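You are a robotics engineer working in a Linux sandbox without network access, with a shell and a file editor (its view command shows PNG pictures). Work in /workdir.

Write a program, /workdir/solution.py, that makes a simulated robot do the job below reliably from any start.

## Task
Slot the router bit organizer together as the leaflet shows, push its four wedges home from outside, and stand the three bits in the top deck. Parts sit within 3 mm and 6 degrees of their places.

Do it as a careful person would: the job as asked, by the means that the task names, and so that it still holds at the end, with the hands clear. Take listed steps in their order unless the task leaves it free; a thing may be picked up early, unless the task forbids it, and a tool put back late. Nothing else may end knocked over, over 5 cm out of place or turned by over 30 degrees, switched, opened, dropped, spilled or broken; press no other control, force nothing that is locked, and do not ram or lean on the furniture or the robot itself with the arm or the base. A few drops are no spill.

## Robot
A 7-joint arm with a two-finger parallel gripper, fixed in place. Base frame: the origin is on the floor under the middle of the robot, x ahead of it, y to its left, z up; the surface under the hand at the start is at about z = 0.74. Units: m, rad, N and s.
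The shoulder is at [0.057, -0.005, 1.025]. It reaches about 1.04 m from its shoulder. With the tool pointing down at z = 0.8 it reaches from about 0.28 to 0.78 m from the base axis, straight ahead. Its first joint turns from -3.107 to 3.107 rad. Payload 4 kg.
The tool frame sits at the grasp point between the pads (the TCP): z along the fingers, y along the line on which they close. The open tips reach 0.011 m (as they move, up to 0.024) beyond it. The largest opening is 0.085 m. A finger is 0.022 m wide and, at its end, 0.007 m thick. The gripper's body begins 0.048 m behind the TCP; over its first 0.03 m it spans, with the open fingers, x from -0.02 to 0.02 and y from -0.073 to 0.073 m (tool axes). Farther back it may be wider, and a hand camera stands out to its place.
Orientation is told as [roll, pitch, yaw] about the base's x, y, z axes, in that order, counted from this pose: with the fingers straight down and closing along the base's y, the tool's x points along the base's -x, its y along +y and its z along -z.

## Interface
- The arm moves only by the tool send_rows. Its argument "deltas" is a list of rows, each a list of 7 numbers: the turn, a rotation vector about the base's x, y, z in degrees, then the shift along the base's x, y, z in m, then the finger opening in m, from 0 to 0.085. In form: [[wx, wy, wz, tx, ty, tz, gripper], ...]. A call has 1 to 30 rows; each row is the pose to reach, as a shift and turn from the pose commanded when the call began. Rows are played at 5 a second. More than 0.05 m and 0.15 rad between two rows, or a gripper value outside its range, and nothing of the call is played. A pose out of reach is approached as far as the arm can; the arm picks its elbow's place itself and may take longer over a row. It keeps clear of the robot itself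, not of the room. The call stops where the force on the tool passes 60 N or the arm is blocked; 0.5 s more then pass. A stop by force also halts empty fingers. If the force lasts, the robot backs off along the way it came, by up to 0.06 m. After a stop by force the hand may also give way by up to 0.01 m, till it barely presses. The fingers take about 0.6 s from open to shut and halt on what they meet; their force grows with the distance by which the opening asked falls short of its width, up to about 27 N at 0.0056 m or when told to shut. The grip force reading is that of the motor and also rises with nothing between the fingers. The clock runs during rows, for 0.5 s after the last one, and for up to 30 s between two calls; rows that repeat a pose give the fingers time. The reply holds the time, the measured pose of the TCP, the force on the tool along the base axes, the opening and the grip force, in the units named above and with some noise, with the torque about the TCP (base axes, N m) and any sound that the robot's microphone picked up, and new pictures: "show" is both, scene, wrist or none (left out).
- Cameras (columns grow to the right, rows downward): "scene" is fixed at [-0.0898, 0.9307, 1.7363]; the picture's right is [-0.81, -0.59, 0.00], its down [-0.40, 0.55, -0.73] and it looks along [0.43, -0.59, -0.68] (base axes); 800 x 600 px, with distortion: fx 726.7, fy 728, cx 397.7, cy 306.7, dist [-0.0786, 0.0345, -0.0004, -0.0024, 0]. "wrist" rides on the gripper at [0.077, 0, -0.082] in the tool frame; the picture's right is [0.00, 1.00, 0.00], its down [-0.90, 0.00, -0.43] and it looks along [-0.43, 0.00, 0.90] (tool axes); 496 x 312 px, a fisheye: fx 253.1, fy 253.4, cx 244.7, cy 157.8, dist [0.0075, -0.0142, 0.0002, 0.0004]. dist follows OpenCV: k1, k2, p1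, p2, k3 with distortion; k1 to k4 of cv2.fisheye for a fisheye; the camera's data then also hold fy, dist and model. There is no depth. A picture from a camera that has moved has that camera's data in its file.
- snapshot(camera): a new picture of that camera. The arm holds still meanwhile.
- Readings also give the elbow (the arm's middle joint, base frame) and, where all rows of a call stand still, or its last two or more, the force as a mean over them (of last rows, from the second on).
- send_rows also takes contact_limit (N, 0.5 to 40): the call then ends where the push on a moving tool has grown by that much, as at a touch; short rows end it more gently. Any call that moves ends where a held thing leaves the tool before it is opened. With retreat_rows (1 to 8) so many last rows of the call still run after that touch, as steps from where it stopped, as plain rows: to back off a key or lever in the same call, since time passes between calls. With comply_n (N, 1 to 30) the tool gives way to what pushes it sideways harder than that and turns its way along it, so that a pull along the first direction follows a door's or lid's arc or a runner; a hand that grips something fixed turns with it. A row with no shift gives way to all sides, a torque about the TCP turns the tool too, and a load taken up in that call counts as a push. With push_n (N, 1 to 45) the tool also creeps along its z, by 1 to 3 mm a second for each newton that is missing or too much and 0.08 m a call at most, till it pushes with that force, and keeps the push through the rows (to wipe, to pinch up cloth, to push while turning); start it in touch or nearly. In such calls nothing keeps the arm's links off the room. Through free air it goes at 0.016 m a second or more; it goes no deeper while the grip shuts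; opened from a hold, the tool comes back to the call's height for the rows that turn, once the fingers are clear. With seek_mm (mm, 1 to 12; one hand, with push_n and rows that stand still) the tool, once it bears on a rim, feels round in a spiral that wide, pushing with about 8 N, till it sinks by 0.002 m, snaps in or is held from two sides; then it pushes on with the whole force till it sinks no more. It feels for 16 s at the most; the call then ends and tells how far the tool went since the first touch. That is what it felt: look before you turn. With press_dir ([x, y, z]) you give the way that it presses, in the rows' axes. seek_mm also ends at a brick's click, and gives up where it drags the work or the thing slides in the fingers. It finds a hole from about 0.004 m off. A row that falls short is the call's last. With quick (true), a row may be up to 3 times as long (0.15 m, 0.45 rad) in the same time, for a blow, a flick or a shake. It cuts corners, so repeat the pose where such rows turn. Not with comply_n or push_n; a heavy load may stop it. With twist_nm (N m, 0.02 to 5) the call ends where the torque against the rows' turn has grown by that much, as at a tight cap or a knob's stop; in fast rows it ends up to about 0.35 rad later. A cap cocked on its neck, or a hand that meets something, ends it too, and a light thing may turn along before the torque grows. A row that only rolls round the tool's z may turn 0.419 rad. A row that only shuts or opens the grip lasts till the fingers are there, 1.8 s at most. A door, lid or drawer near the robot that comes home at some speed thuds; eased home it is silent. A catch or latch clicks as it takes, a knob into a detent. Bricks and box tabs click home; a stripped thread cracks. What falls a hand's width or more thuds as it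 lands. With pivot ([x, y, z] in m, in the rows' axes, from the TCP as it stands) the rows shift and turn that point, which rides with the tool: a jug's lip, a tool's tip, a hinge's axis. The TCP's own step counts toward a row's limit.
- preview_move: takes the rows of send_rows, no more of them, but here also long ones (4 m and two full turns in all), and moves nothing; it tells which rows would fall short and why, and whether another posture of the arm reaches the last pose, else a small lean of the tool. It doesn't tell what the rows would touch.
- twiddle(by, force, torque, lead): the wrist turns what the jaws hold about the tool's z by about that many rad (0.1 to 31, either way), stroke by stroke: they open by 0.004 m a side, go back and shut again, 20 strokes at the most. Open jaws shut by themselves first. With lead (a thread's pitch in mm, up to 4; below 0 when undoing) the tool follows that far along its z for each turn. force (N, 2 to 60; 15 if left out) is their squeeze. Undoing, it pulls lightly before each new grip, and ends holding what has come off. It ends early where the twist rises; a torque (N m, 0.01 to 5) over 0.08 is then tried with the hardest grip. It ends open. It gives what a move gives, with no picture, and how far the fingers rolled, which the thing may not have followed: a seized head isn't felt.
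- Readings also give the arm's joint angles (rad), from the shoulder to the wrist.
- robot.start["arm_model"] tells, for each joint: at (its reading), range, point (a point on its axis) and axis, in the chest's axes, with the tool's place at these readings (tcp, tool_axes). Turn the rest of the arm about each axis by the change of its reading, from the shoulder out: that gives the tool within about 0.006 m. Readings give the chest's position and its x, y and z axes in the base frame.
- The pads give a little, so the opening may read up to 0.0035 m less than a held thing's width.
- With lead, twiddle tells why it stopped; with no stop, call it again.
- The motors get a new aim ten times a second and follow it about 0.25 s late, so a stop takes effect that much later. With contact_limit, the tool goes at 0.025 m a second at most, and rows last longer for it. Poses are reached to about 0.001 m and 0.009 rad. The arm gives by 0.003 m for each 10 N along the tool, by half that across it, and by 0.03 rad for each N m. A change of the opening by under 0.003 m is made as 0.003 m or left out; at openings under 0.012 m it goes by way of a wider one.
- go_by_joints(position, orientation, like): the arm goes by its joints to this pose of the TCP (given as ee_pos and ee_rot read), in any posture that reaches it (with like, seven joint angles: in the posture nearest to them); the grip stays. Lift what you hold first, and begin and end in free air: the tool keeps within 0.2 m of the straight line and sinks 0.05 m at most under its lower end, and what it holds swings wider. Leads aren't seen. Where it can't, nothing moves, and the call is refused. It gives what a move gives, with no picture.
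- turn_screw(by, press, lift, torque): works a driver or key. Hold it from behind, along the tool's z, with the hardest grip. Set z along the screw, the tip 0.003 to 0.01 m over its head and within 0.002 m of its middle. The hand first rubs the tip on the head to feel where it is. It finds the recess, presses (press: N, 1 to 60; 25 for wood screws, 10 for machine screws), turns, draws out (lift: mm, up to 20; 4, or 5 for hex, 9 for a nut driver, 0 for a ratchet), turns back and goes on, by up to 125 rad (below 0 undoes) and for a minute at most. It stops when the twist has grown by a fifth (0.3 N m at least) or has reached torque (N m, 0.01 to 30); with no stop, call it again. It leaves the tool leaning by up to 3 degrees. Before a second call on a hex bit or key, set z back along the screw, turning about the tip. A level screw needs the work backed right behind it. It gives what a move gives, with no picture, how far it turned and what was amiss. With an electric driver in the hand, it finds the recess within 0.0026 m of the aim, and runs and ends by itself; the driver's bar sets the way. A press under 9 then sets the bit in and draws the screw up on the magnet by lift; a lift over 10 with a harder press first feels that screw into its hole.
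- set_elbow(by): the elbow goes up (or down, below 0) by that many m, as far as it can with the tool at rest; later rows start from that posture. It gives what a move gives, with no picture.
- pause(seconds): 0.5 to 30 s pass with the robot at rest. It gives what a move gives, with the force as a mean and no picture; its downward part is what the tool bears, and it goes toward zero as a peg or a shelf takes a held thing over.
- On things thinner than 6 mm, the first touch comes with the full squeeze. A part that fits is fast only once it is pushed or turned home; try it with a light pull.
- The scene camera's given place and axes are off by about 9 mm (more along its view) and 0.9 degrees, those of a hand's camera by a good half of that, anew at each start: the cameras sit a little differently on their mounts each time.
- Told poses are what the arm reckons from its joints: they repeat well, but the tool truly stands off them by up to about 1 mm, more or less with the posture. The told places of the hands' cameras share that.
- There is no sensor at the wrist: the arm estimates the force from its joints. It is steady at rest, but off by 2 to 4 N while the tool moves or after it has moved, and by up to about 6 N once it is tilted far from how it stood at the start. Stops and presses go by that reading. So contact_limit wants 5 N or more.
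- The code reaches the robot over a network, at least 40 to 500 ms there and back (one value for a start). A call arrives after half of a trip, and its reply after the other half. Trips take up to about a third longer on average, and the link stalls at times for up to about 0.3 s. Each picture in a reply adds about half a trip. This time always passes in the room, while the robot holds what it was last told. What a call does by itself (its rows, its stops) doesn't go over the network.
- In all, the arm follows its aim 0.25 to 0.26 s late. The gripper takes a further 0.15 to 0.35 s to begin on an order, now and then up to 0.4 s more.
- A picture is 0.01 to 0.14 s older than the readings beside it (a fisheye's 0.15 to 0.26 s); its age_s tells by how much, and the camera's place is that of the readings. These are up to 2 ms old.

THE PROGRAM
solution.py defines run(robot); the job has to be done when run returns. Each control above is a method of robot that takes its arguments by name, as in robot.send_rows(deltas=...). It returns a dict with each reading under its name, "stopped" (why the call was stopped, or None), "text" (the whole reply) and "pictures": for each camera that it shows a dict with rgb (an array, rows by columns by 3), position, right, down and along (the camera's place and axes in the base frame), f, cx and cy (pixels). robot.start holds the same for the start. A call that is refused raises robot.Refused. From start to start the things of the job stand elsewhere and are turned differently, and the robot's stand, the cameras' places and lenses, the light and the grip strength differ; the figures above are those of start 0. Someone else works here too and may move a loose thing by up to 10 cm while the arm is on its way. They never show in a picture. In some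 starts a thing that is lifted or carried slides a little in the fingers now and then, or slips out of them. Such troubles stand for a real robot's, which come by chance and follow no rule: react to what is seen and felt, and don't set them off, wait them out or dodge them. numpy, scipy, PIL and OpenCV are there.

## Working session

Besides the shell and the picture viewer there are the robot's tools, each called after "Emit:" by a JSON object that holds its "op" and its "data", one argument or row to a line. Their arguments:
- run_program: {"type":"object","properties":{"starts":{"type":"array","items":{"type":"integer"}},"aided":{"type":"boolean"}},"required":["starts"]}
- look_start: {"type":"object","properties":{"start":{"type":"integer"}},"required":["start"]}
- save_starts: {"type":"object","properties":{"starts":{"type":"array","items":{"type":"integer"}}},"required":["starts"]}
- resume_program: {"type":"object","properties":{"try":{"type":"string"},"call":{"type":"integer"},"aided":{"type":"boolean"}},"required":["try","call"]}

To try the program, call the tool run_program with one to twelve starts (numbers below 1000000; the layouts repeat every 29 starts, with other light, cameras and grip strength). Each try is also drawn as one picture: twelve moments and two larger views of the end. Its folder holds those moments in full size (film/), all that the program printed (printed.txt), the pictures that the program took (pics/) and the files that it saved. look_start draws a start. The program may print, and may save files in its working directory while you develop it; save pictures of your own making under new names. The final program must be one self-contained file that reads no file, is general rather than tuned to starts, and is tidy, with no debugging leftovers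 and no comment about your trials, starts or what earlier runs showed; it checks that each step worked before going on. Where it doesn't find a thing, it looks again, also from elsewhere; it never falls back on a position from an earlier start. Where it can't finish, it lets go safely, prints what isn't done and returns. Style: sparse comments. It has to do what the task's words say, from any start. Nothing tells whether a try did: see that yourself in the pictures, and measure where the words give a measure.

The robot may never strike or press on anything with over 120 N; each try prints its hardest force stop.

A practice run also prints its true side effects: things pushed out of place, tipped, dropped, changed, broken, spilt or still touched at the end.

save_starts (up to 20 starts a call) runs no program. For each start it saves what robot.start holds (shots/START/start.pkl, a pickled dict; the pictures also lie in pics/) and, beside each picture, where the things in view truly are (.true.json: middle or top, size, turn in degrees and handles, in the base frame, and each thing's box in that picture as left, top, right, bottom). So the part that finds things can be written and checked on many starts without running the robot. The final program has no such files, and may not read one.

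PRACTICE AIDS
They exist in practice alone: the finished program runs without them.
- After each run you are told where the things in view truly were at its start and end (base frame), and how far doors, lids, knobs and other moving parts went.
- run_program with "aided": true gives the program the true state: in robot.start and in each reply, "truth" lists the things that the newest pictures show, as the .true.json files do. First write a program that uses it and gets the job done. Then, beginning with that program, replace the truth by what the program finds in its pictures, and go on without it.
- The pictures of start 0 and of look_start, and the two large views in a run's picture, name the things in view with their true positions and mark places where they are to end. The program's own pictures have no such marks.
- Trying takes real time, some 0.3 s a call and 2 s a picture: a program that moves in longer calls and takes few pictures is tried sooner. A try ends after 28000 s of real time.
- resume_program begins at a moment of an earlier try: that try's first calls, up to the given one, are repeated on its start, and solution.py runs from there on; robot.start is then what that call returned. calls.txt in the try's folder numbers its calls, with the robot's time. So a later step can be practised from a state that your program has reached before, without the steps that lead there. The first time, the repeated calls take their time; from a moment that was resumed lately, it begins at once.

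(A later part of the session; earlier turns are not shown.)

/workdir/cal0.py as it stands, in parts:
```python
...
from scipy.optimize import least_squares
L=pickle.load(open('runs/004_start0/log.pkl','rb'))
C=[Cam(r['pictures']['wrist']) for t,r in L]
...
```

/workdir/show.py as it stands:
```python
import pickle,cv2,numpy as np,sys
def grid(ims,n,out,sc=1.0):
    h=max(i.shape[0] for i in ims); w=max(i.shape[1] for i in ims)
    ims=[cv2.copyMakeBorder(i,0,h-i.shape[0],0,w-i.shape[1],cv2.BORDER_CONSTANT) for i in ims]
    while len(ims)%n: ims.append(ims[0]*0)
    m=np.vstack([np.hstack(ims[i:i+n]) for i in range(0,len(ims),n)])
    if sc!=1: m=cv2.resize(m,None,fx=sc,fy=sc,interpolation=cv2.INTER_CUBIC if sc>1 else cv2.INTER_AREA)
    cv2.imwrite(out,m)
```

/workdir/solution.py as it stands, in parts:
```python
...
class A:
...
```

```bash
mkdir -p /workdir/src; cd /workdir/src; cat > a_base.py <<'E'
import itertools

import cv2
import numpy as np
from scipy import ndimage
from scipy.spatial import cKDTree

MM = 1e-3
DEG = np.pi / 180
EX, EY, EZ = np.eye(3)


# ---------------------------------------------------------------- poses

def rotation(vector):
    return cv2.Rodrigues(np.array(vector, float))[0]


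def rotvec(matrix):
    return cv2.Rodrigues(np.ascontiguousarray(matrix[:3, :3]))[0].ravel()


def pose(position=(0, 0, 0), matrix=None):
    T = np.eye(4)
    T[:3, 3] = position
    if matrix is not None:
        T[:3, :3] = matrix
    return T


def turn(axis, angle):
    return pose(matrix=rotation(np.asarray(axis) * angle))


def shift(x=0.0, y=0.0, z=0.0):
    return pose((x, y, z))


def flat(x, y, z, yaw):
    return pose((x, y, z), rotation(EZ * yaw))


def inverse(T):
    return pose(-T[:3, :3].T @ T[:3, 3], T[:3, :3].T)


def apply(T, points):
    return np.asarray(points) @ T[:3, :3].T + T[:3, 3]


def twist(six):
    return pose(six[:3], rotation(six[3:6]))


def untwist(T):
    return np.r_[T[:3, 3], rotvec(T)]


def heading(T):
    return np.arctan2(T[1, 0], T[0, 0])


def wrap(angle):
    return (angle + np.pi) % (2 * np.pi) - np.pi


def unit(v):
    return v / (np.linalg.norm(v, axis=-1, keepdims=True) + 1e-12)


def apart(A, B):
    """Distance and angle between two poses."""
    six = untwist(inverse(A) @ B)
    return np.linalg.norm(six[:3]), np.linalg.norm(six[3:])
E
cat > b_shapes.py <<'E'


# ---------------------------------------------------------------- shapes

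def rectangle(x, y, width, height, radius=0.0):
    """Counter-clockwise outline."""
    points = []
    for k, (sx, sy) in enumerate([(1, 1), (-1, 1), (-1, -1), (1, -1)]):
        cx, cy = x + sx * (width / 2 - radius), y + sy * (height / 2 - radius)
        for a in (np.linspace(0, 90, 5) if radius else [0]):
            points.append((cx + radius * np.cos((90 * k + a) * DEG), cy + radius * np.sin((90 * k + a) * DEG)))
    return points


def circle(x, y, radius):
    return [(x + radius * np.cos(a), y + radius * np.sin(a)) for a in np.arange(12) * 30 * DEG]


class Prism:
    """An outline with holes (mm) in two of a part's axes, extruded along the third."""
    CELL = 0.25 * MM

    def __init__(self, outline, holes, axes, low, high, spacing=3.0):
        self.axes = list(axes)
        rings = [np.array(outline, float) * MM] + [np.array(h, float)[::-1] * MM for h in holes]
        self.low = np.r_[rings[0].min(0), low * MM]
        self.high = np.r_[rings[0].max(0), high * MM]
        size = ((self.high - self.low)[:2] / self.CELL).astype(int) + 2
        self.solid = np.zeros(size[::-1], np.uint8)
        for k, ring in enumerate(rings):
            corners = np.round((ring - self.low[:2]) / self.CELL * 16).astype(np.int32)
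            cv2.fillPoly(self.solid, [corners], int(k == 0), shift=4)
        self.solid = cv2.erode(self.solid, np.ones((3, 3), np.uint8), borderValue=0).astype(bool)
        self.rings = rings
        back = np.argsort(self.axes)
        self.points, self.tangents, self.normals, self.others = (
            np.array(column)[:, back] for column in zip(*self._edges(spacing * MM)))
        self.corners = np.array(list(itertools.product(*zip(self.low, self.high))))[:, back]

    def _edges(self, spacing):
        def along(length):
            n = max(1, int(round(length / spacing)))
            margin = min(0.5, 1.5 * MM / length)
            return np.linspace(margin, 1 - margin, n) if n > 1 else [0.5]

        low, high = self.low[2], self.high[2]
        for ring in self.rings:
            steps = np.roll(ring, -1, 0) - ring
            outward = np.c_[unit(steps)[:, ::-1] * [1, -1], np.zeros(len(ring))]
            for k, step in enumerate(steps):
                for t in along(np.linalg.norm(step)):
                    for level, face in ((low, -EZ), (high, EZ)):
                        yield np.r_[ring[k] + t * step, level], np.r_[unit(step), 0], face, outward[k]
                if outward[k] @ outward[k - 1] < 0.7:
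                    for t in along(high - low):
                        yield np.r_[ring[k], low + t * (high - low)], EZ, outward[k], outward[k - 1]

    def edges(self, eye):
        sight = eye - self.points
        seen = ((sight * self.normals).sum(1) > 0) | ((sight * self.others).sum(1) > 0)
        return self.points[seen], self.tangents[seen], np.nonzero(seen)[0]

    def _inside(self, q):
        cell = np.round((q[..., :2] - self.low[:2]) / self.CELL).astype(int)
        rows, columns = self.solid.shape
        return self.solid[cell[..., 1].clip(0, rows - 1), cell[..., 0].clip(0, columns - 1)]

    def hides(self, points, eye):
        a = points[:, self.axes]
        d = eye[self.axes] - a
        d[np.abs(d) < 1e-9] = 1e-9
        skin = 0.1 * MM
        t0, t1 = (self.low + skin - a) / d, (self.high - skin - a) / d
        enter = np.maximum(np.minimum(t0, t1).max(1), 0.4 * MM / np.linalg.norm(d, axis=1))
        leave = np.minimum(np.maximum(t0, t1).min(1), 1)
        hit = enter < leave
        if hit.any():
            t = enter[hit, None] + (leave - enter)[hit, None] * np.linspace(0, 1, 20) ** 1.5
            hit[hit] = self._inside(a[hit, None] + t[..., None] * d[hit, None]).any(1)
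        return hit


def block(x, y, z):
    return Prism([(x[0], y[0]), (x[1], y[0]), (x[1], y[1]), (x[0], y[1])], [], (0, 1, 2), *z, spacing=6.0)


class Turned:
    """A solid of revolution about z, from (radius, height) pairs in mm, rising."""

    def __init__(self, profile):
        self.profile = np.array(profile, float) * MM
        reach = self.profile[:, 0].max()
        self.corners = np.array(list(itertools.product((-reach, reach), (-reach, reach), self.profile[[0, -1], 1])))

    def edges(self, eye):
        points, tangents = [], []
        away, toward = np.hypot(*eye[:2]) + 1e-9, np.arctan2(eye[1], eye[0])
        steps = np.diff(self.profile, axis=0)
        normals = unit(steps)[:, ::-1] * [1, -1]
        for (r0, z0), (dr, dz), (nr, nz) in zip(self.profile, steps, normals):
            n = max(1, int(np.hypot(dr, dz) / (2 * MM)))
            for t in (np.arange(n) + 0.5) / n:
                r, z = r0 + t * dr, z0 + t * dz
                grazing = (r - nz * (eye[2] - z) / nr) / away if abs(nr) > 0.05 else 2
                if abs(grazing) < 0.9:
                    for a in toward + np.arccos(grazing) * np.array([1, -1]):
                        points.append((r * np.cos(a), r * np.sin(a), z))
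                        tangents.append(unit(np.array([dr * np.cos(a), dr * np.sin(a), dz])))
        for (r, z), before, after in zip(self.profile[1:], normals, normals[1:]):
            for a in np.linspace(0, 2 * np.pi, max(12, int(r * 2500)), endpoint=False):
                facing = [nr * (away * np.cos(a - toward) - r) + nz * (eye[2] - z) > 0 for nr, nz in (before, after)]
                if facing[0] != facing[1] or (facing[0] and before @ after < 0.5):
                    points.append((r * np.cos(a), r * np.sin(a), z))
                    tangents.append((-np.sin(a), np.cos(a), 0))
        return np.reshape(points, (-1, 3)), np.reshape(tangents, (-1, 3)), np.arange(len(points))

    def hides(self, points, eye):
        steps = np.geomspace(1.0, 60, 24)[None, :, None] * MM
        q = points[:, None] + steps * unit(eye - points)[:, None]
        radius = np.interp(q[..., 2], self.profile[:, 1], self.profile[:, 0], left=0, right=0)
        return (np.hypot(q[..., 0], q[..., 1]) < radius - 0.3 * MM).any(1)
E
cat > c_camera.py <<'E'


# ---------------------------------------------------------------- pictures

class View:
    """One picture with its camera; `mount` is the shared correction of the camera's told pose."""

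    def __init__(self, picture, mount):
        self.rgb = np.asarray(picture['rgb'])
        u, _, vt = np.linalg.svd(np.array([picture[k] for k in ('right', 'down', 'along')], float).T)
        self.told = pose(picture['position'], u @ vt)
        self.focal = np.array([picture['f'], picture.get('fy', picture['f'])], float)
        self.centre = np.array([picture['cx'], picture['cy']], float)
        self.dist = np.r_[picture.get('dist', []), np.zeros(5)][:5]
        self.fisheye = picture.get('model') == 'fisheye'
        self.mount = mount
        self.hand = None
        self.covers = []
        self.smooth = cv2.GaussianBlur(self.rgb.astype(np.float32), (0, 0), 0.6)

    @property
    def pose(self):
        return self.told @ twist(self.mount)

    def pixels(self, q):
        """Pixels of points given in the camera's frame."""
        k = self.dist
        if self.fisheye:
            r = np.hypot(q[..., 0], q[..., 1]) + 1e-12
            t = np.arctan2(r, q[..., 2])
            t2 = np.minimum(t * t, 2.0)
            m = q[..., :2] * (t * (1 + t2 * (k[0] + t2 * (k[1] + t2 * (k[2] + t2 * k[3])))) / r)[..., None]
        else:
            x, y = np.moveaxis(q[..., :2] / np.maximum(q[..., 2:], 1e-3), -1, 0).clip(-1.5, 1.5)
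            r2 = x * x + y * y
            d = 1 + r2 * (k[0] + r2 * (k[1] + r2 * k[4]))
            m = np.stack([x * d + 2 * k[2] * x * y + k[3] * (r2 + 2 * x * x),
                          y * d + k[2] * (r2 + 2 * y * y) + 2 * k[3] * x * y], -1)
        return m * self.focal + self.centre

    def project(self, points):
        return self.pixels(apply(inverse(self.pose), points))

    def rays(self, uv):
        def lift(m):
            if not self.fisheye:
                return unit(np.concatenate([m, np.ones_like(m[..., :1])], -1))
            t = np.linalg.norm(m, axis=-1, keepdims=True)
            return np.concatenate([unit(m) * np.sin(t), np.cos(t)], -1)

        uv = np.asarray(uv, float)
        m = (uv - self.centre) / self.focal
        for _ in range(5):
            m = m + (uv - self.pixels(lift(m))) / self.focal
        return lift(m) @ self.pose[:3, :3].T

    def on_level(self, uv, z):
        eye, d = self.pose[:3, 3], self.rays(uv)
        return eye + d * ((z - eye[2]) / np.minimum(d[..., 2:], -1e-3))

    def within(self, uv, margin=3):
        size = np.array(self.rgb.shape[1::-1])
        inside = ((uv >= margin) & (uv < size - 1 - margin)).all(-1)
        return inside & (np.linalg.norm((uv - self.centre) / self.focal, axis=-1) < 1.0)

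    def sample(self, uv, image=None):
        image = self.smooth if image is None else image
        grid = uv.reshape(len(uv), -1, 2).astype(np.float32)
        values = cv2.remap(image, grid, None, cv2.INTER_LINEAR, borderMode=cv2.BORDER_REPLICATE)
        return values.reshape(uv.shape[:-1] + image.shape[2:])
E
cd ..; cat > dev.py <<'E'
import glob,pickle,json,sys,time
for f in sorted(glob.glob('/workdir/src/[a-y]_*.py')): exec(compile(open(f).read(),f,'exec'))
from show import grid
np.set_printoptions(precision=4,suppress=True,linewidth=160)
E
python3 -c "import dev"
```

```text
(no output)
```

```bash
cd /workdir/src; cat > g_arm.py <<'E'


# ---------------------------------------------------------------- arm

DOWN = np.diag([-1.0, 1.0, -1.0])
SHOULDER = np.array([0.06, 0.0, 1.025])
UPPER_ARM, FOREARM, WRIST = 0.4208, 0.3143, 0.3095
JOINT_LIMITS = np.array([3.05, 2.19, 3.05, 2.53, 3.05, 2.04, 3.05])
OPEN = 0.085
LENS = np.array([0.077, 0.0, -0.082])


def hand_pose(position, yaw, lean=0.0):
    """Fingers down; the camera looks along yaw, and lean tips the fingers that way too."""
    return pose(position, rotation(EZ * yaw) @ rotation(-EY * lean) @ DOWN)


def euler(T):
    R = T[:3, :3] @ DOWN
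    return [np.arctan2(R[2, 1], R[2, 2]), -np.arcsin(np.clip(R[2, 0], -1, 1)), np.arctan2(R[1, 0], R[0, 0])]


def posture(T):
    """Elbow-up joint angles for a hand pose and their least room to a limit; below 0 it's out of reach."""
    w = T[:3, 3] - WRIST * T[:3, 2] - SHOULDER
    span = np.linalg.norm(w)
    bend = np.arccos(np.clip((span ** 2 - UPPER_ARM ** 2 - FOREARM ** 2) / (2 * UPPER_ARM * FOREARM), -1, 1))
    q1 = np.arctan2(w[1], w[0])
    q2 = np.arccos(w[2] / span) - np.arctan2(FOREARM * np.sin(bend), UPPER_ARM + FOREARM * np.cos(bend))
    M = (rotation(EZ * q1) @ rotation(EY * (q2 + bend))).T @ T[:3, :3] * [-1, -1, 1]
    q = np.array([q1, q2, 0, bend, -np.arctan2(M[1, 2], M[0, 2]), np.arccos(np.clip(M[2, 2], -1, 1)),
                  -np.arctan2(M[2, 1], -M[2, 0])])
    stretch = (UPPER_ARM + FOREARM - span) * 10
    return q, min((JOINT_LIMITS - np.abs(q)).min(), stretch, q[5] - 0.15, 1.9 - abs(q[4]))


def forward(q):
    T = pose(SHOULDER) @ turn(EZ, q[0]) @ turn(EY, q[1]) @ turn(EZ, -q[2]) @ shift(z=UPPER_ARM) @ turn(EY, q[3])
    return T @ turn(EZ, -q[4]) @ shift(z=FOREARM) @ turn(EY, q[5]) @ turn(EZ, np.pi - q[6]) @ shift(z=WRIST)


def between(A, B, step=0.04, swing=0.12):
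    """Poses along the straight way from A to B, without A."""
    move, spin = B[:3, 3] - A[:3, 3], rotvec(B[:3, :3] @ A[:3, :3].T)
    n = int(max(1, np.ceil(np.linalg.norm(move) / step), np.ceil(np.linalg.norm(spin) / swing)))
    return [pose(A[:3, 3] + move * t, rotation(spin * t) @ A[:3, :3]) for t in np.arange(1, n + 1) / n]


class Arm:
    def __init__(self, robot):
        self.robot = robot
        self.grip = OPEN
        self.note(robot.start)

    def note(self, reply):
        self.reply = reply
        roll, pitch, yaw = reply['ee_rot']
        self.pose = pose(reply['ee_pos'], rotation(EZ * yaw) @ rotation(EY * pitch) @ rotation(EX * roll) @ DOWN)
        self.joints = np.array(reply['joint angles'])
        self.force = np.array(reply['force'])
        self.opening = reply['opening']
        self.stopped = reply['stopped']

    def follow(self, poses, **options):
        """Play poses as rows; False if the arm was stopped on the way."""
        for first in range(0, len(poses), 30):
            rows = [[*(rotvec(T[:3, :3] @ self.pose[:3, :3].T) / DEG), *(T[:3, 3] - self.pose[:3, 3]), self.grip]
                    for T in poses[first:first + 30]]
            self.note(self.robot.send_rows(deltas=np.round(rows, 6).tolist(), **options))
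            if self.stopped:
                return False
        return True

    def glide(self, T, step=0.04, rest=1, **options):
        return self.follow(between(self.pose, T, step, min(0.12, step * 6)) + [T] * rest, **options)

    def jump(self, T):
        self.note(self.robot.go_by_joints(position=T[:3, 3].tolist(), orientation=[float(a) for a in euler(T)],
                                          like=posture(T)[0].tolist()))

    def fingers(self, opening, rows=3):
        self.grip = float(np.clip(opening, 0, OPEN))
        self.follow([self.pose] * rows)
E
cd ..; cat > build.py <<'E'
import glob,sys
s=''.join(open(f).read() for f in sorted(glob.glob('/workdir/src/[a-y]_*.py')))
for f in sys.argv[1:]: s+='\n\n'+open(f).read()
open('/workdir/solution.py','w').write(s)
E
cat > ex2.py <<'E'
import pickle,time
def run(robot):
    np.set_printoptions(precision=2,suppress=True,linewidth=150)
    a=Arm(robot); log=[]; t0=time.time()
    def say(tag,T=None):
        e='' if T is None else untwist(inverse(T)@a.pose)*[1e3,1e3,1e3,57,57,57]
        print(tag,a.reply['clock'],a.stopped,e,a.joints,a.force,a.opening,a.reply['grip_force'],a.reply.get('sound',''))
    def snap(tag,cam='wrist'):
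        r=robot.snapshot(camera=cam); log.append((tag,r['pictures'][cam],a.pose.copy(),a.opening))
    def go(T,tag=''):
        q,m=posture(T)
        if m<0.03: print('unreach',tag,q,m); return False
        if np.abs(q-a.joints).max()>.6:
            if a.pose[2,3]<.93:
                U=a.pose.copy(); U[2,3]=.93; a.glide(U)
            U=T.copy(); U[2,3]=max(U[2,3],.93)
            try: a.jump(U); say('jump',U)
            except robot.Refused as e: print('refused',e)
        a.glide(T,rest=2); say('go '+tag,T); return True
    def view(tag,target,yaw,lean,dist,off=6):
        T=hand_pose((0,0,0),yaw*DEG,lean*DEG); b=(25.5-off)*DEG
        d=T[:3,:3]@[-np.sin(b),0,np.cos(b)]
        T[:3,3]=np.array(target)-dist*d-T[:3,:3]@LENS
        if go(T,tag): snap(tag)
    F=flat(.528,.263,.754,9*DEG)
    for yaw in (9,-81,-171):
        view('floor',F[:3,3],yaw,-15,.2)
    view('mort',apply(F,[-.075,0,0]),9,-15,.14)
    view('mort',apply(F,[-.075,0,0]),-171,15,.15)
    view('rail',(.5,.547,.76),58,20,.2)
    view('rail',(.46,.572,.76),58,30,.17)
    # cheek
    G=hand_pose((.555,.395,.832),0)
    a.grip=.04
    go(shift(z=.08)@G); snap('pre'); a.glide(G,.02); a.fingers(0); say('shut',G); print(a.reply['text']); snap('held')
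    a.glide(shift(z=.03)@G,.005); say('lift'); snap('held')
    a.glide(shift(z=.06)@G,.01)
    P=hand_pose((.542,.263,.845),0)
    a.glide(shift(z=.04)@P,.02); snap('held'); snap('held','scene')
    a.glide(shift(z=.004)@P,.01); say('above')
    a.glide(shift(z=-.008)@P,.002,contact_limit=5); say('touch',P); print(a.reply['text'])
    a.fingers(.04); say('open',P); a.glide(shift(z=.08)@P,.02); a.fingers(OPEN)
    c=(.528,.263,.80)
    view('cheek',c,-90,45,.17,off=8)
    view('cheek',(.528,.263,.79),-90,35,.17,off=8)
    view('cheek',c,-60,35,.2)
    view('cheek',c,-120,35,.2)
    view('cheek',c,0,0,.2)
    view('cheek',c,75,40,.2)
    view('deck',(.41,-.22,.752),0,-15,.15)
    view('deck',(.41,-.22,.752),-90,-15,.18)
    view('deck',(.41,-.26,.752),-180,10,.14)
    w=(.575,-.138,.75)
    view('wedge',w,27,35,.13); view('wedge',w,27,-10,.135); view('wedge',w,-63,10,.13); view('wedge',w,-153,20,.13)
    view('red',(.668,-.323,.76),-30,40,.15)
    view('yellow',(.813,-.158,.765),-25,40,.15)
    view('blue',(.423,-.024,.765),-90,30,.15);view('blue',(.423,-.024,.765),-40,35,.15)
    T=hand_pose((.52,.06,.78),0); go(T)
    for g in (0,.02,.046,.085):
        a.fingers(g); a.glide(T); snap('fing'); a.glide(shift(z=-.035)@T,.002,contact_limit=5); say('mat %g z=%.4f'%(g,a.pose[2,3])); a.glide(T)
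    go(hand_pose((.52,.06,.95),0))
    print('real',time.time()-t0)
    pickle.dump(log,open('log.pkl','wb'))
E
python3 build.py ex2.py; python3 -c "
from dev import *
d=pickle.load(open('shots/0/start.pkl','rb')); print(forward(d['joint angles'])); T=hand_pose((.5,.2,.8),.3,.4); print(posture(T)); print(forward(posture(T)[0])-T, euler(T))"
```

```text
[[-1.     -0.0006 -0.0004  0.5138]
 [-0.0006  1.     -0.0014  0.064 ]
 [ 0.0004 -0.0014 -1.      1.0211]
 [ 0.      0.      0.      1.    ]]
(array([0.4684, 0.5987, 0.    , 2.1272, 1.2634, 0.0686, 1.7235]), np.float64(-0.08144878245727392))
[[-0.  0.  0.  0.]
 [ 0.  0.  0.  0.]
 [-0.  0.  0. -0.]
 [ 0.  0.  0.  0.]] [np.float64(0.0), np.float64(-0.4), np.float64(0.3)]
```

Emit:
{"op": "run_program", "data": {
  "starts": [0]
}}

```text
start 0: the program ran to its end; ended at 271 s after 119 calls; force stops 0; side effects: none; picture: runs/005_start0/film.png
truly, at the start (base frame, m): organizer floor middle [0.528, 0.263, 0.748], turned 9.0 degrees; stepped cheek middle [0.541, 0.395, 0.798], turned -90.0 degrees; stepped cheek middle [0.541, 0.455, 0.798], turned -90.0 degrees; notched rail middle [0.5, 0.547, 0.758], turned -32.0 degrees; drilled deck middle [0.41, -0.22, 0.746], turned -90.0 degrees; locking wedge middle [0.653, 0.003, 0.751], turned -178.0 degrees; locking wedge middle [0.586, -0.276, 0.75], turned 43.0 degrees; drilled deck middle [0.49, -0.161, 0.746], turned -81.0 degrees; locking wedge middle [0.678, 0.124, 0.75], turned -113.0 degrees; locking wedge middle [0.575, -0.138, 0.75], turned 117.0 degrees; red router bit middle [0.668, -0.323, 0.762], turned 22.0 degrees; yellow router bit middle [0.813, -0.158, 0.765], turned 155.0 degrees; blue router bit middle [0.423, -0.024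, 0.766], turned -157.0 degrees; leaflet middle [0.831, 0.168, 0.873], turned -86.0 degrees
truly, at the end (base frame, m): organizer floor middle [0.528, 0.263, 0.748], turned 9.0 degrees; stepped cheek middle [0.527, 0.263, 0.809], turned -90.0 degrees; stepped cheek middle [0.541, 0.455, 0.798], turned -90.0 degrees; notched rail middle [0.5, 0.547, 0.758], turned -32.0 degrees; drilled deck middle [0.41, -0.22, 0.746], turned -90.0 degrees; locking wedge middle [0.653, 0.003, 0.751], turned -178.0 degrees; locking wedge middle [0.586, -0.276, 0.75], turned 43.0 degrees; drilled deck middle [0.49, -0.161, 0.746], turned -81.0 degrees; locking wedge middle [0.678, 0.124, 0.75], turned -113.0 degrees; locking wedge middle [0.575, -0.138, 0.75], turned 117.0 degrees; red router bit middle [0.668, -0.323, 0.762], turned 22.0 degrees; yellow router bit middle [0.813, -0.158, 0.765], turned 155.0 degrees; blue router bit middle [0.423, -0.024, 0.766], turned -157.0 degrees; leaflet middle [0.831, 0.168, 0.873], turned -86.0 degrees
.03  0.19] [-0.24  0.59 -0.02  1.44  0.18  1.01  2.17] [-0.1  1.1  0.4] 0.0853 0.0 
go wedge 204.6 None [ 0.66  0.16  0.25 -0.21  0.2  -0.2 ] [-0.22  0.78  0.01  1.59  0.2   0.67  2.13] [1.6 1.7 0. ] 0.0853 0.1 
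jump 211.6 None [ 0.28 -0.04  0.11  0.12 -0.11 -0.13] [-0.15  0.8   0.02  1.08  0.19  1.54  0.61] [1.1 2.2 0.7] 0.0853 0.2 
go wedge 213.4 None [-0.57  0.04 -0.12 -0.12  0.29 -0.02] [-0.15  0.95  0.03  1.23  0.19  1.25  0.56] [ 0.  -0.2  2.5] 0.0853 0.1 
unreach red [-0.47  0.79  0.    1.77  2.85  0.12  0.25] -0.9525988317711311
jump 221.1 None [-0.04 -0.33  0.03 -0.07  0.01 -0.15] [-0.14  0.76 -0.03  1.35  0.58  0.42  2.37] [ 0.  -0.3  0. ] 0.0853 0.0 
go yellow 222.7 None [ 0.24  0.09 -0.45 -0.05  0.01 -0.06] [-0.04  0.91  0.14  1.42  0.64  0.18  2.2 ] [ 1.   0.6 -1.1] 0.0853 0.0 
jump 229.3 None [ 0.32  0.2  -0.3  -0.14 -0.08 -0.04] [ 0.36  0.39 -0.    1.94  0.56  1.09  0.88] [ 1.4 -0.4  2.1] 0.0853 0.1 
go blue 230.9 None [-0.09 -0.7   0.4  -0.02 -0.08 -0.04] [0.39 0.59 0.04 2.04 0.67 0.82 0.68] [2.5 1.7 2. ] 0.0853 0.2 
unreach blue [0.42 0.5  0.   2.52 1.85 0.57 0.2 ] 0.006835374046761711
jump 239.3 None [ 0.   -0.3   0.    0.11  0.23  0.11] [ 0.09  0.48 -0.06  1.62  0.03  1.04  2.98] [0.1 0.7 1.1] 0.0853 0.0 
go  241.1 None [ 0.2   0.7   0.4   0.   -0.23  0.  ] [-0.04  0.74 -0.25  1.78  0.28  0.65  2.77] [ 0.8  1.6 -0.4] 0.0853 0.1 
mat 0 z=0.7657 246.9 stopped in row 10: the force on the tool changed by as much as was asked; the commanded pose now lies on the row's line, as far along as the tool got  [-0.03  0.76 -0.24  1.79  0.29  0.62  2.76] [-0.7  0.6  2.6] 0.0 21.7 
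mat 0.02 z=0.7662 253.1 stopped in row 9: the force on the tool changed by as much as was asked; the commanded pose now lies on the row's line, as far along as the tool got  [-0.04  0.77 -0.25  1.79  0.29  0.62  2.75] [0.6 0.4 2.7] 0.0201 0.0 
mat 0.046 z=0.7637 259.6 stopped in row 11: the force on the tool changed by as much as was asked; the commanded pose now lies on the row's line, as far along as the tool got  [-0.04  0.77 -0.25  1.79  0.3   0.62  2.75] [ 0.7 -0.4  1.8] 0.0459 0.1 
mat 0.085 z=0.7528 267.5 stopped in row 17: the force on the tool changed by as much as was asked; the commanded pose now lies on the row's line, as far along as the tool got  [-0.03  0.79 -0.25  1.79  0.32  0.6   2.73] [-0.5  0.   1. ] 0.0853 0.2 
go  270.5 None [-0.1   0.1  -0.5  -0.17 -0.23 -0.  ] [-0.13  0.48 -0.38  1.58  0.19  1.11  2.84] [1.  0.5 0.5] 0.0847 0.0 
real 186.962073802948
```

```bash
cd /workdir; cat $(ls -d runs/* | tail -1)/printed.txt | cut -c1-170
```

```text
jump 3.6 None [ 0.37 -0.01 -0.21 -0.07  0.01 -0.16] [ 0.43  0.93 -0.05  0.79 -0.04  1.67  2.84] [-0.4  0.4 -1.1] 0.0853 0.0 
go floor 5.0 None [-0.42  0.7   0.35 -0.07  0.01 -0.16] [ 0.42  0.99 -0.06  0.91 -0.03  1.49  2.84] [-0.5 -0.1  0.6] 0.0853 0.1 
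jump 10.8 None [-0.03 -0.27 -0.11 -0.14 -0.22 -0.32] [ 0.29  0.58 -0.01  1.48 -0.29  1.06  1.57] [ 0.6 -0.3  0.3] 0.0853 0.0 
go floor 12.2 None [0.26 0.28 0.02 0.04 0.18 0.29] [ 0.26  0.68 -0.04  1.57 -0.31  0.87  1.63] [-0.1  1.3 -0.3] 0.0853 0.0 
jump 20.4 None [ 0.42  0.38 -0.61  0.19  0.01 -0.08] [ 0.6   0.42 -0.    1.76  0.16  0.73 -0.55] [ 0.9  0.9 -1.5] 0.0853 0.1 
go floor 21.8 None [-0.38 -0.21  0.36 -0.23 -0.05 -0.19] [ 0.63  0.54  0.04  1.86  0.2   0.51 -0.61] [0.  1.9 1.8] 0.0853 0.0 
jump 33.6 None [-0.15 -0.61 -0.35  0.06 -0.1  -0.22] [ 0.45  0.74 -0.06  1.17 -0.05  1.48  2.81] [0.8 1.4 0.1] 0.0853 0.0 
go mort 35.5 None [-0.12  0.84  0.21 -0.   -0.1   0.  ] [ 0.46  0.91 -0.05  1.31 -0.05  1.17  2.83] [1.5 0.7 1.6] 0.0853 0.0 
jump 47.0 None [ 0.33 -0.17  0.43  0.01  0.1  -0.19] [ 0.51  0.63 -0.01  1.39 -0.09  1.37 -0.33] [0.4 1.6 2.4] 0.0853 0.1 
go mort 48.6 None [-0.49  0.25 -0.45  0.19 -0.01  0.3 ] [ 0.5   0.78 -0.01  1.51 -0.1   1.1  -0.31] [-0.6 -0.7  1.2] 0.0853 0.0 
jump 58.5 None [ 0.19  0.21 -0.07  0.14  0.12 -0.25] [ 0.87  0.73  0.01  1.23 -0.08  0.84 -2.94] [0.1 1.8 0.2] 0.0853 0.0 
go rail 59.8 None [-0.41 -0.14 -0.06 -0.14 -0.17  0.39] [ 0.95  0.8   0.16  1.32 -0.28  0.69 -2.81] [ 1.5  1.3 -1.4] 0.0853 0.0 
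go rail 61.4 None [ 0.28  0.07 -0.29  0.29 -0.02  0.01] [ 1.06  0.78  0.19  1.57 -0.53  0.32 -2.63] [ 1.4 -1.1 -1.7] 0.0853 0.0 
jump 78.6 None [ 0.   -0.1  -0.1  -0.11  0.11  0.11] [ 0.68  0.88  0.02  0.87 -0.02  1.4   2.48] [-0.3  1.3 -0.3] 0.0405 0.1 
go  79.8 None [ 0.4  -0.3   0.1  -0.11  0.11  0.11] [ 0.68  0.89  0.01  0.91 -0.01  1.35  2.48] [1.  0.6 1. ] 0.0405 0.1 
shut 83.3 None [-0.6   0.    0.    0.23 -0.29 -0.4 ] [ 0.68  0.96  0.02  1.02 -0.02  1.16  2.48] [0.1 1.  1.7] 0.0119 26.4 
clock: 83.3
ee_pos: [0.5556, 0.395, 0.832]
ee_rot: [-0.004, -0.005, 0.007]
force: [0.1, 1.0, 1.7]
mean force: [-0.23, 0.92, 1.55]
torque: [-0.07, 0.09, 0.16]
opening: 0.0119
grip_force: 26.4
joint angles: [0.684, 0.96, 0.024, 1.018, -0.016, 1.162, 2.485]
elbow: [0.3309, 0.2139, 1.2661]
joints allow a turn about the tool's z of: [6.109, -0.873]
chest position: [0.0001, 0.0001, 1.0249]
chest axes: [[1.0, 0.0, 0.0], [0.0, 1.0, 0.0], [0.0, 0.0, 1.0]]
lift 85.6 None  [ 0.68  0.93  0.02  0.98 -0.02  1.23  2.48] [ 0.2  3.  -1.8] 0.0119 26.6 
above 91.5 None  [ 0.49  0.75 -0.    1.4  -0.    0.99  2.65] [ 2.1  0.  -1. ] 0.0119 26.7 
touch 93.1 stopped in row 5: the force on the tool changed by as much as was asked; the commanded pose now lies on the row's line, as far along as the tool got [-0.4   0.
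clock: 93.1
ee_pos: [0.5424, 0.2632, 0.8432]
ee_rot: [0.0, 0.003, 0.0]
force: [0.8, 1.6, 2.4]
torque: [-0.24, 0.21, 0.05]
opening: 0.0119
grip_force: 27.2
joint angles: [0.494, 0.761, -0.003, 1.407, 0.0, 0.976, 2.644]
elbow: [0.3181, 0.1329, 1.3291]
joints allow a turn about the tool's z of: [6.283, -1.047]
chest position: [0.0001, 0.0001, 1.0249]
chest axes: [[1.0, 0.0, 0.0], [0.0, 1.0, 0.0], [0.0, 0.0, 1.0]]
stopped in row 5: the force on the tool changed by as much as was asked; the commanded pose now lies on the row's line, as far along as the tool got
open 94.6 None [-0.4   0.1   1.8   0.    0.17  0.  ] [ 0.49  0.76 -0.    1.41  0.    0.98  2.64] [1.1 1.7 2. ] 0.0405 0.1 
jump 105.0 None [-0.11  0.4  -0.03  0.13 -0.09 -0.15] [0.84 1.18 0.02 0.52 0.54 2.02 0.84] [1.3 0.2 1.7] 0.0853 0.0 
go cheek 106.4 None [ 0.14 -0.4   0.09 -0.1   0.02  0.13] [0.84 1.22 0.01 0.6  0.52 1.91 0.76] [ 0.7  0.1 -0.1] 0.0853 0.1 
go cheek 107.9 None [-0.09  0.   -0.2   0.06 -0.01 -0.08] [ 0.76  1.05 -0.05  0.87  0.46  1.67  0.72] [0.3 0.9 1.9] 0.0853 0.0 
go cheek 110.1 None [-0.2   0.04 -0.55 -0.11  0.11  0.08] [ 0.85  0.84 -0.12  1.27  0.65  1.37  0.9 ] [ 2.7  0.4 -0.7] 0.0853 0.0 
unreach cheek [0.67 1.41 0.   0.   0.28 2.29 0.5 ] -0.24964772294799875
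jump 116.8 None [ 0.24 -0.4  -0.4   0.   -0.11  0.28] [ 0.48  0.65 -0.04  1.31  0.02  1.18  2.62] [-0.7  0.3  0.4] 0.0853 0.0 
go cheek 118.0 None [ 0.04  0.6   0.83  0.11  0.11 -0.17] [ 0.48  0.68 -0.04  1.34  0.03  1.12  2.62] [ 0.6 -0.3  1.4] 0.0853 0.0 
jump 130.7 None [-0.02  0.24  0.15 -0.   -0.11 -0.  ] [ 0.04  0.47  0.02  1.94 -1.03  0.81 -1.09] [-0.6  1.2  0.1] 0.0853 0.1 
go cheek 132.1 None [ 0.3  -0.08 -0.14 -0.   -0.11 -0.  ] [ 0.01  0.55 -0.02  1.98 -1.13  0.74 -0.94] [ 0.4 -0.2  0.2] 0.0853 0.0 
jump 138.9 None [ 0.06 -0.2  -0.29  0.07 -0.1  -0.28] [-0.43  0.6   0.01  1.44  0.11  1.34 -2.73] [0.5 0.7 0.9] 0.0853 0.1 
go deck 140.7 None [ 0.2   0.    0.37 -0.16  0.01  0.17] [-0.43  0.79  0.02  1.57  0.11  1.03 -2.77] [-1.  -1.   1.7] 0.0853 0.0 
jump 158.0 None [0.29 0.3  0.18 0.28 0.07 0.01] [-0.8   0.54 -0.04  1.55 -0.18  1.24  2.4 ] [-0.4  0.9  0.8] 0.0853 0.2 
go deck 159.6 None [-0.57 -0.2  -0.45 -0.23  0.01 -0.21] [-0.8   0.68 -0.04  1.68 -0.2   0.98  2.47] [ 0.8 -0.1  1.1] 0.0853 0.1 
jump 167.3 None [ 0.08 -0.2   0.29 -0.17 -0.03 -0.31] [-0.59  0.48  0.01  1.64  0.1   1.17  0.56] [0.9 2.1 1. ] 0.0853 0.0 
go deck 169.1 None [-0.79  0.   -0.61  0.04 -0.03  0.2 ] [-0.58  0.67  0.03  1.78  0.11  0.84  0.52] [0.1 0.6 0.1] 0.0853 0.1 
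jump 177.3 None [ 0.41 -0.16 -0.16 -0.13  0.22  0.06] [-0.53  0.47  0.02  1.85 -0.9   0.69 -1.44] [ 0.6  0.3 -0.9] 0.0853 0.0 
go wedge 179.1 None [-0.72  1.08  0.12  0.22 -0.29  0.15] [-0.68  0.75 -0.2   1.95 -1.3   0.39 -0.9 ] [ 0.7  1.  -0.7] 0.0853 0.0 
jump 184.8 None [-0.24 -0.34  0.57  0.02  0.2   0.18] [-0.16  0.81 -0.01  1.03  0.11  1.45 -2.54] [1.1 0.7 1.4] 0.0853 0.0 
go wedge 186.6 None [ 0.57  0.56 -0.18 -0.18 -0.09 -0.27] [-0.16  0.95 -0.    1.2   0.11  1.13 -2.56] [1.1 0.3 1.1] 0.0853 0.1 
jump 202.8 None [-0.11 -0.29 -0.28  0.26 -0.03  0.19] [-0.24  0.59 -0.02  1.44  0.18  1.01  2.17] [-0.1  1.1  0.4] 0.0853 0.0 
go wedge 204.6 None [ 0.66  0.16  0.25 -0.21  0.2  -0.2 ] [-0.22  0.78  0.01  1.59  0.2   0.67  2.13] [1.6 1.7 0. ] 0.0853 0.1 
jump 211.6 None [ 0.28 -0.04  0.11  0.12 -0.11 -0.13] [-0.15  0.8   0.02  1.08  0.19  1.54  0.61] [1.1 2.2 0.7] 0.0853 0.2 
go wedge 213.4 None [-0.57  0.04 -0.12 -0.12  0.29 -0.02] [-0.15  0.95  0.03  1.23  0.19  1.25  0.56] [ 0.  -0.2  2.5] 0.0853 0.1 
unreach red [-0.47  0.79  0.    1.77  2.85  0.12  0.25] -0.9525988317711311
jump 221.1 None [-0.04 -0.33  0.03 -0.07  0.01 -0.15] [-0.14  0.76 -0.03  1.35  0.58  0.42  2.37] [ 0.  -0.3  0. ] 0.0853 0.0 
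go yellow 222.7 None [ 0.24  0.09 -0.45 -0.05  0.01 -0.06] [-0.04  0.91  0.14  1.42  0.64  0.18  2.2 ] [ 1.   0.6 -1.1] 0.0853 0.0 
jump 229.3 None [ 0.32  0.2  -0.3  -0.14 -0.08 -0.04] [ 0.36  0.39 -0.    1.94  0.56  1.09  0.88] [ 1.4 -0.4  2.1] 0.0853 0.1 
go blue 230.9 None [-0.09 -0.7   0.4  -0.02 -0.08 -0.04] [0.39 0.59 0.04 2.04 0.67 0.82 0.68] [2.5 1.7 2. ] 0.0853 0.2 
unreach blue [0.42 0.5  0.   2.52 1.85 0.57 0.2 ] 0.006835374046761711
jump 239.3 None [ 0.   -0.3   0.    0.11  0.23  0.11] [ 0.09  0.48 -0.06  1.62  0.03  1.04  2.98] [0.1 0.7 1.1] 0.0853 0.0 
go  241.1 None [ 0.2   0.7   0.4   0.   -0.23  0.  ] [-0.04  0.74 -0.25  1.78  0.28  0.65  2.77] [ 0.8  1.6 -0.4] 0.0853 0.1 
mat 0 z=0.7657 246.9 stopped in row 10: the force on the tool changed by as much as was asked; the commanded pose now lies on the row's line, as far along as the tool got
mat 0.02 z=0.7662 253.1 stopped in row 9: the force on the tool changed by as much as was asked; the commanded pose now lies on the row's line, as far along as the tool g
mat 0.046 z=0.7637 259.6 stopped in row 11: the force on the tool changed by as much as was asked; the commanded pose now lies on the row's line, as far along as the tool
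mat 0.085 z=0.7528 267.5 stopped in row 17: the force on the tool changed by as much as was asked; the commanded pose now lies on the row's line, as far along as the tool
go  270.5 None [-0.1   0.1  -0.5  -0.17 -0.23 -0.  ] [-0.13  0.48 -0.38  1.58  0.19  1.11  2.84] [1.  0.5 0.5] 0.0847 0.0 
real 186.962073802948
```

```bash
cd /workdir; cat > sheet.py <<'E'
from show import *
L=pickle.load(open(sys.argv[1]+'/log.pkl','rb'))
idx=eval(sys.argv[2]) if len(sys.argv)>2 else range(len(L))
n=int(sys.argv[3]) if len(sys.argv)>3 else 4
sc=float(sys.argv[4]) if len(sys.argv)>4 else 1
ims=[]
for i in idx:
    t,p=L[i][:2]
    im=p['rgb'][::-1,::-1,::-1].copy() if p['model']=='fisheye' else cv2.resize(p['rgb'][:,:,::-1],(416,312),interpolation=cv2.INTER_AREA)
    cv2.putText(im,f'{i}{t}',(5,20),0,.6,(0,0,255),2); ims.append(im)
grid(ims,n,'v/a.jpg',sc); print([(i,l[0]) for i,l in enumerate(L)] if len(sys.argv)<3 else '')
E
python3 sheet.py runs/005_start0 "[3,4,5,6,7,8,9,10,12,13,14,15,16,19,20,21,22,23,24,25,26,27,29,30]"
```

```text
Traceback (most recent call last):
  File "/workdir/sheet.py", line 8, in <module>
    t,p=L[i][:2]
        ~^^^
IndexError: list index out of range
```

View /workdir/v/a.jpg

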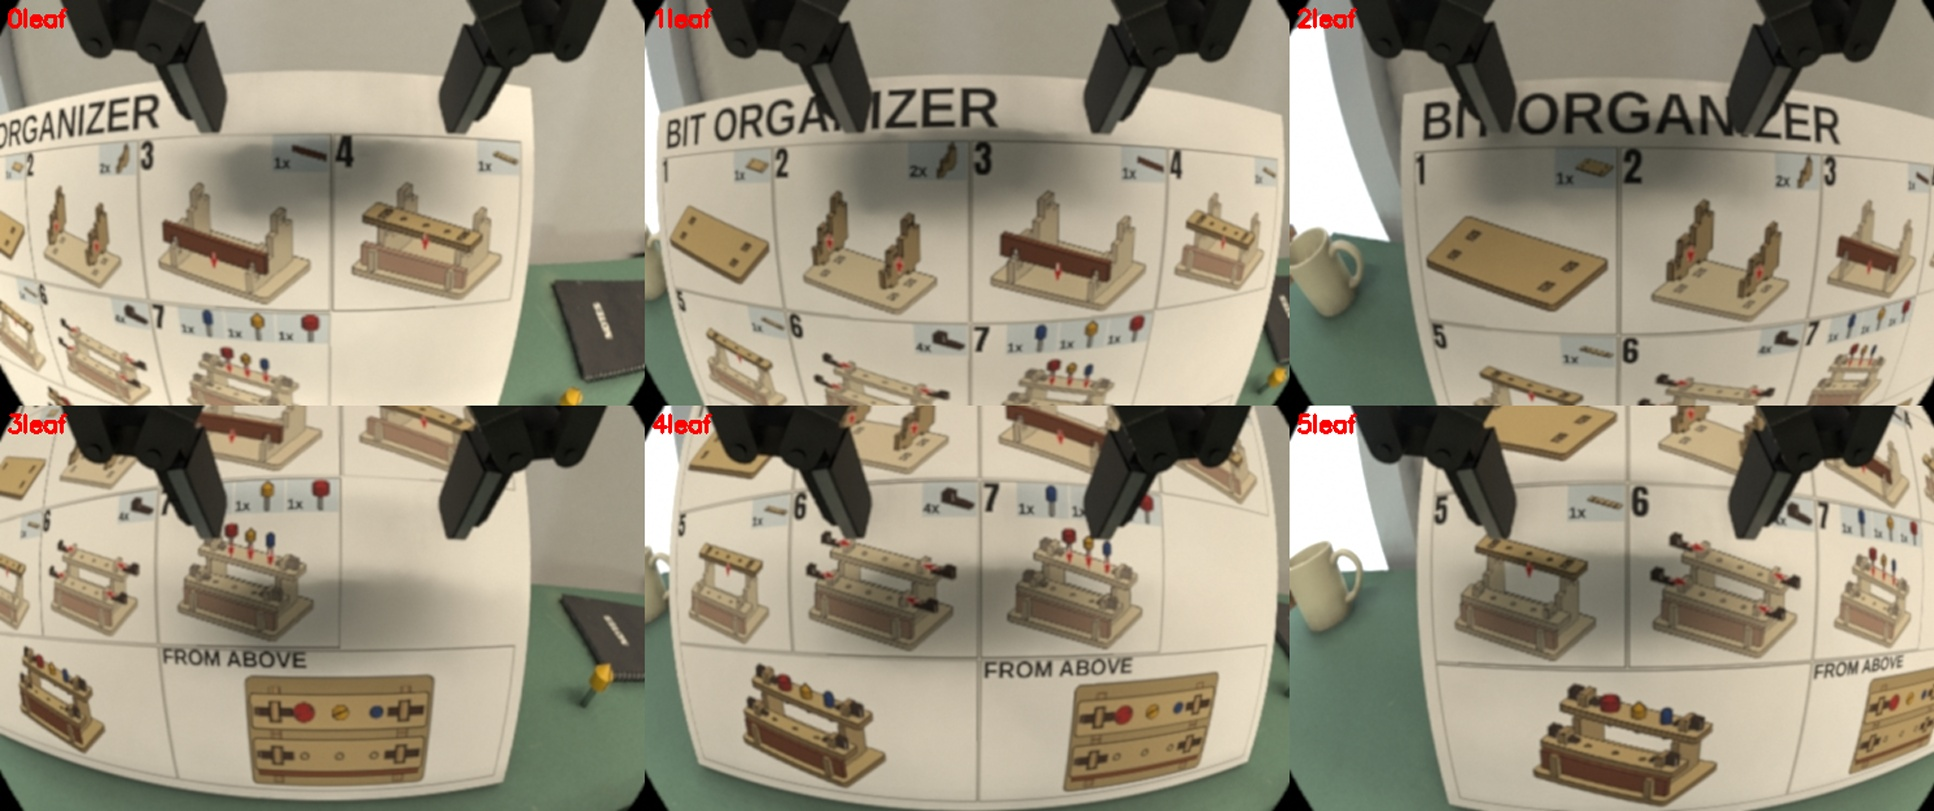

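```bash
cd /workdir; python3 sheet.py runs/005_start0; python3 sheet.py runs/005_start0 "[3,4,5,6,7,8,9,10,12,13,14,15,16,19,20,21,22,23,24,25,26,27,28,29]"
```

```text
[(0, 'floor'), (1, 'floor'), (2, 'floor'), (3, 'mort'), (4, 'mort'), (5, 'rail'), (6, 'rail'), (7, 'pre'), (8, 'held'), (9, 'held'), (10, 'held'), (11, 'held'), (12, 'cheek'), (13, 'cheek'), (14, 'cheek'), (15, 'cheek'), (16, 'cheek'), (17, 'deck'), (18, 'deck'), (19, 'deck'), (20, 'wedge'), (21, 'wedge'), (22, 'wedge'), (23, 'wedge'), (24, 'yellow'), (25, 'blue'), (26, 'fing'), (27, 'fing'), (28, 'fing'), (29, 'fing')]
```

View /workdir/v/a.jpg

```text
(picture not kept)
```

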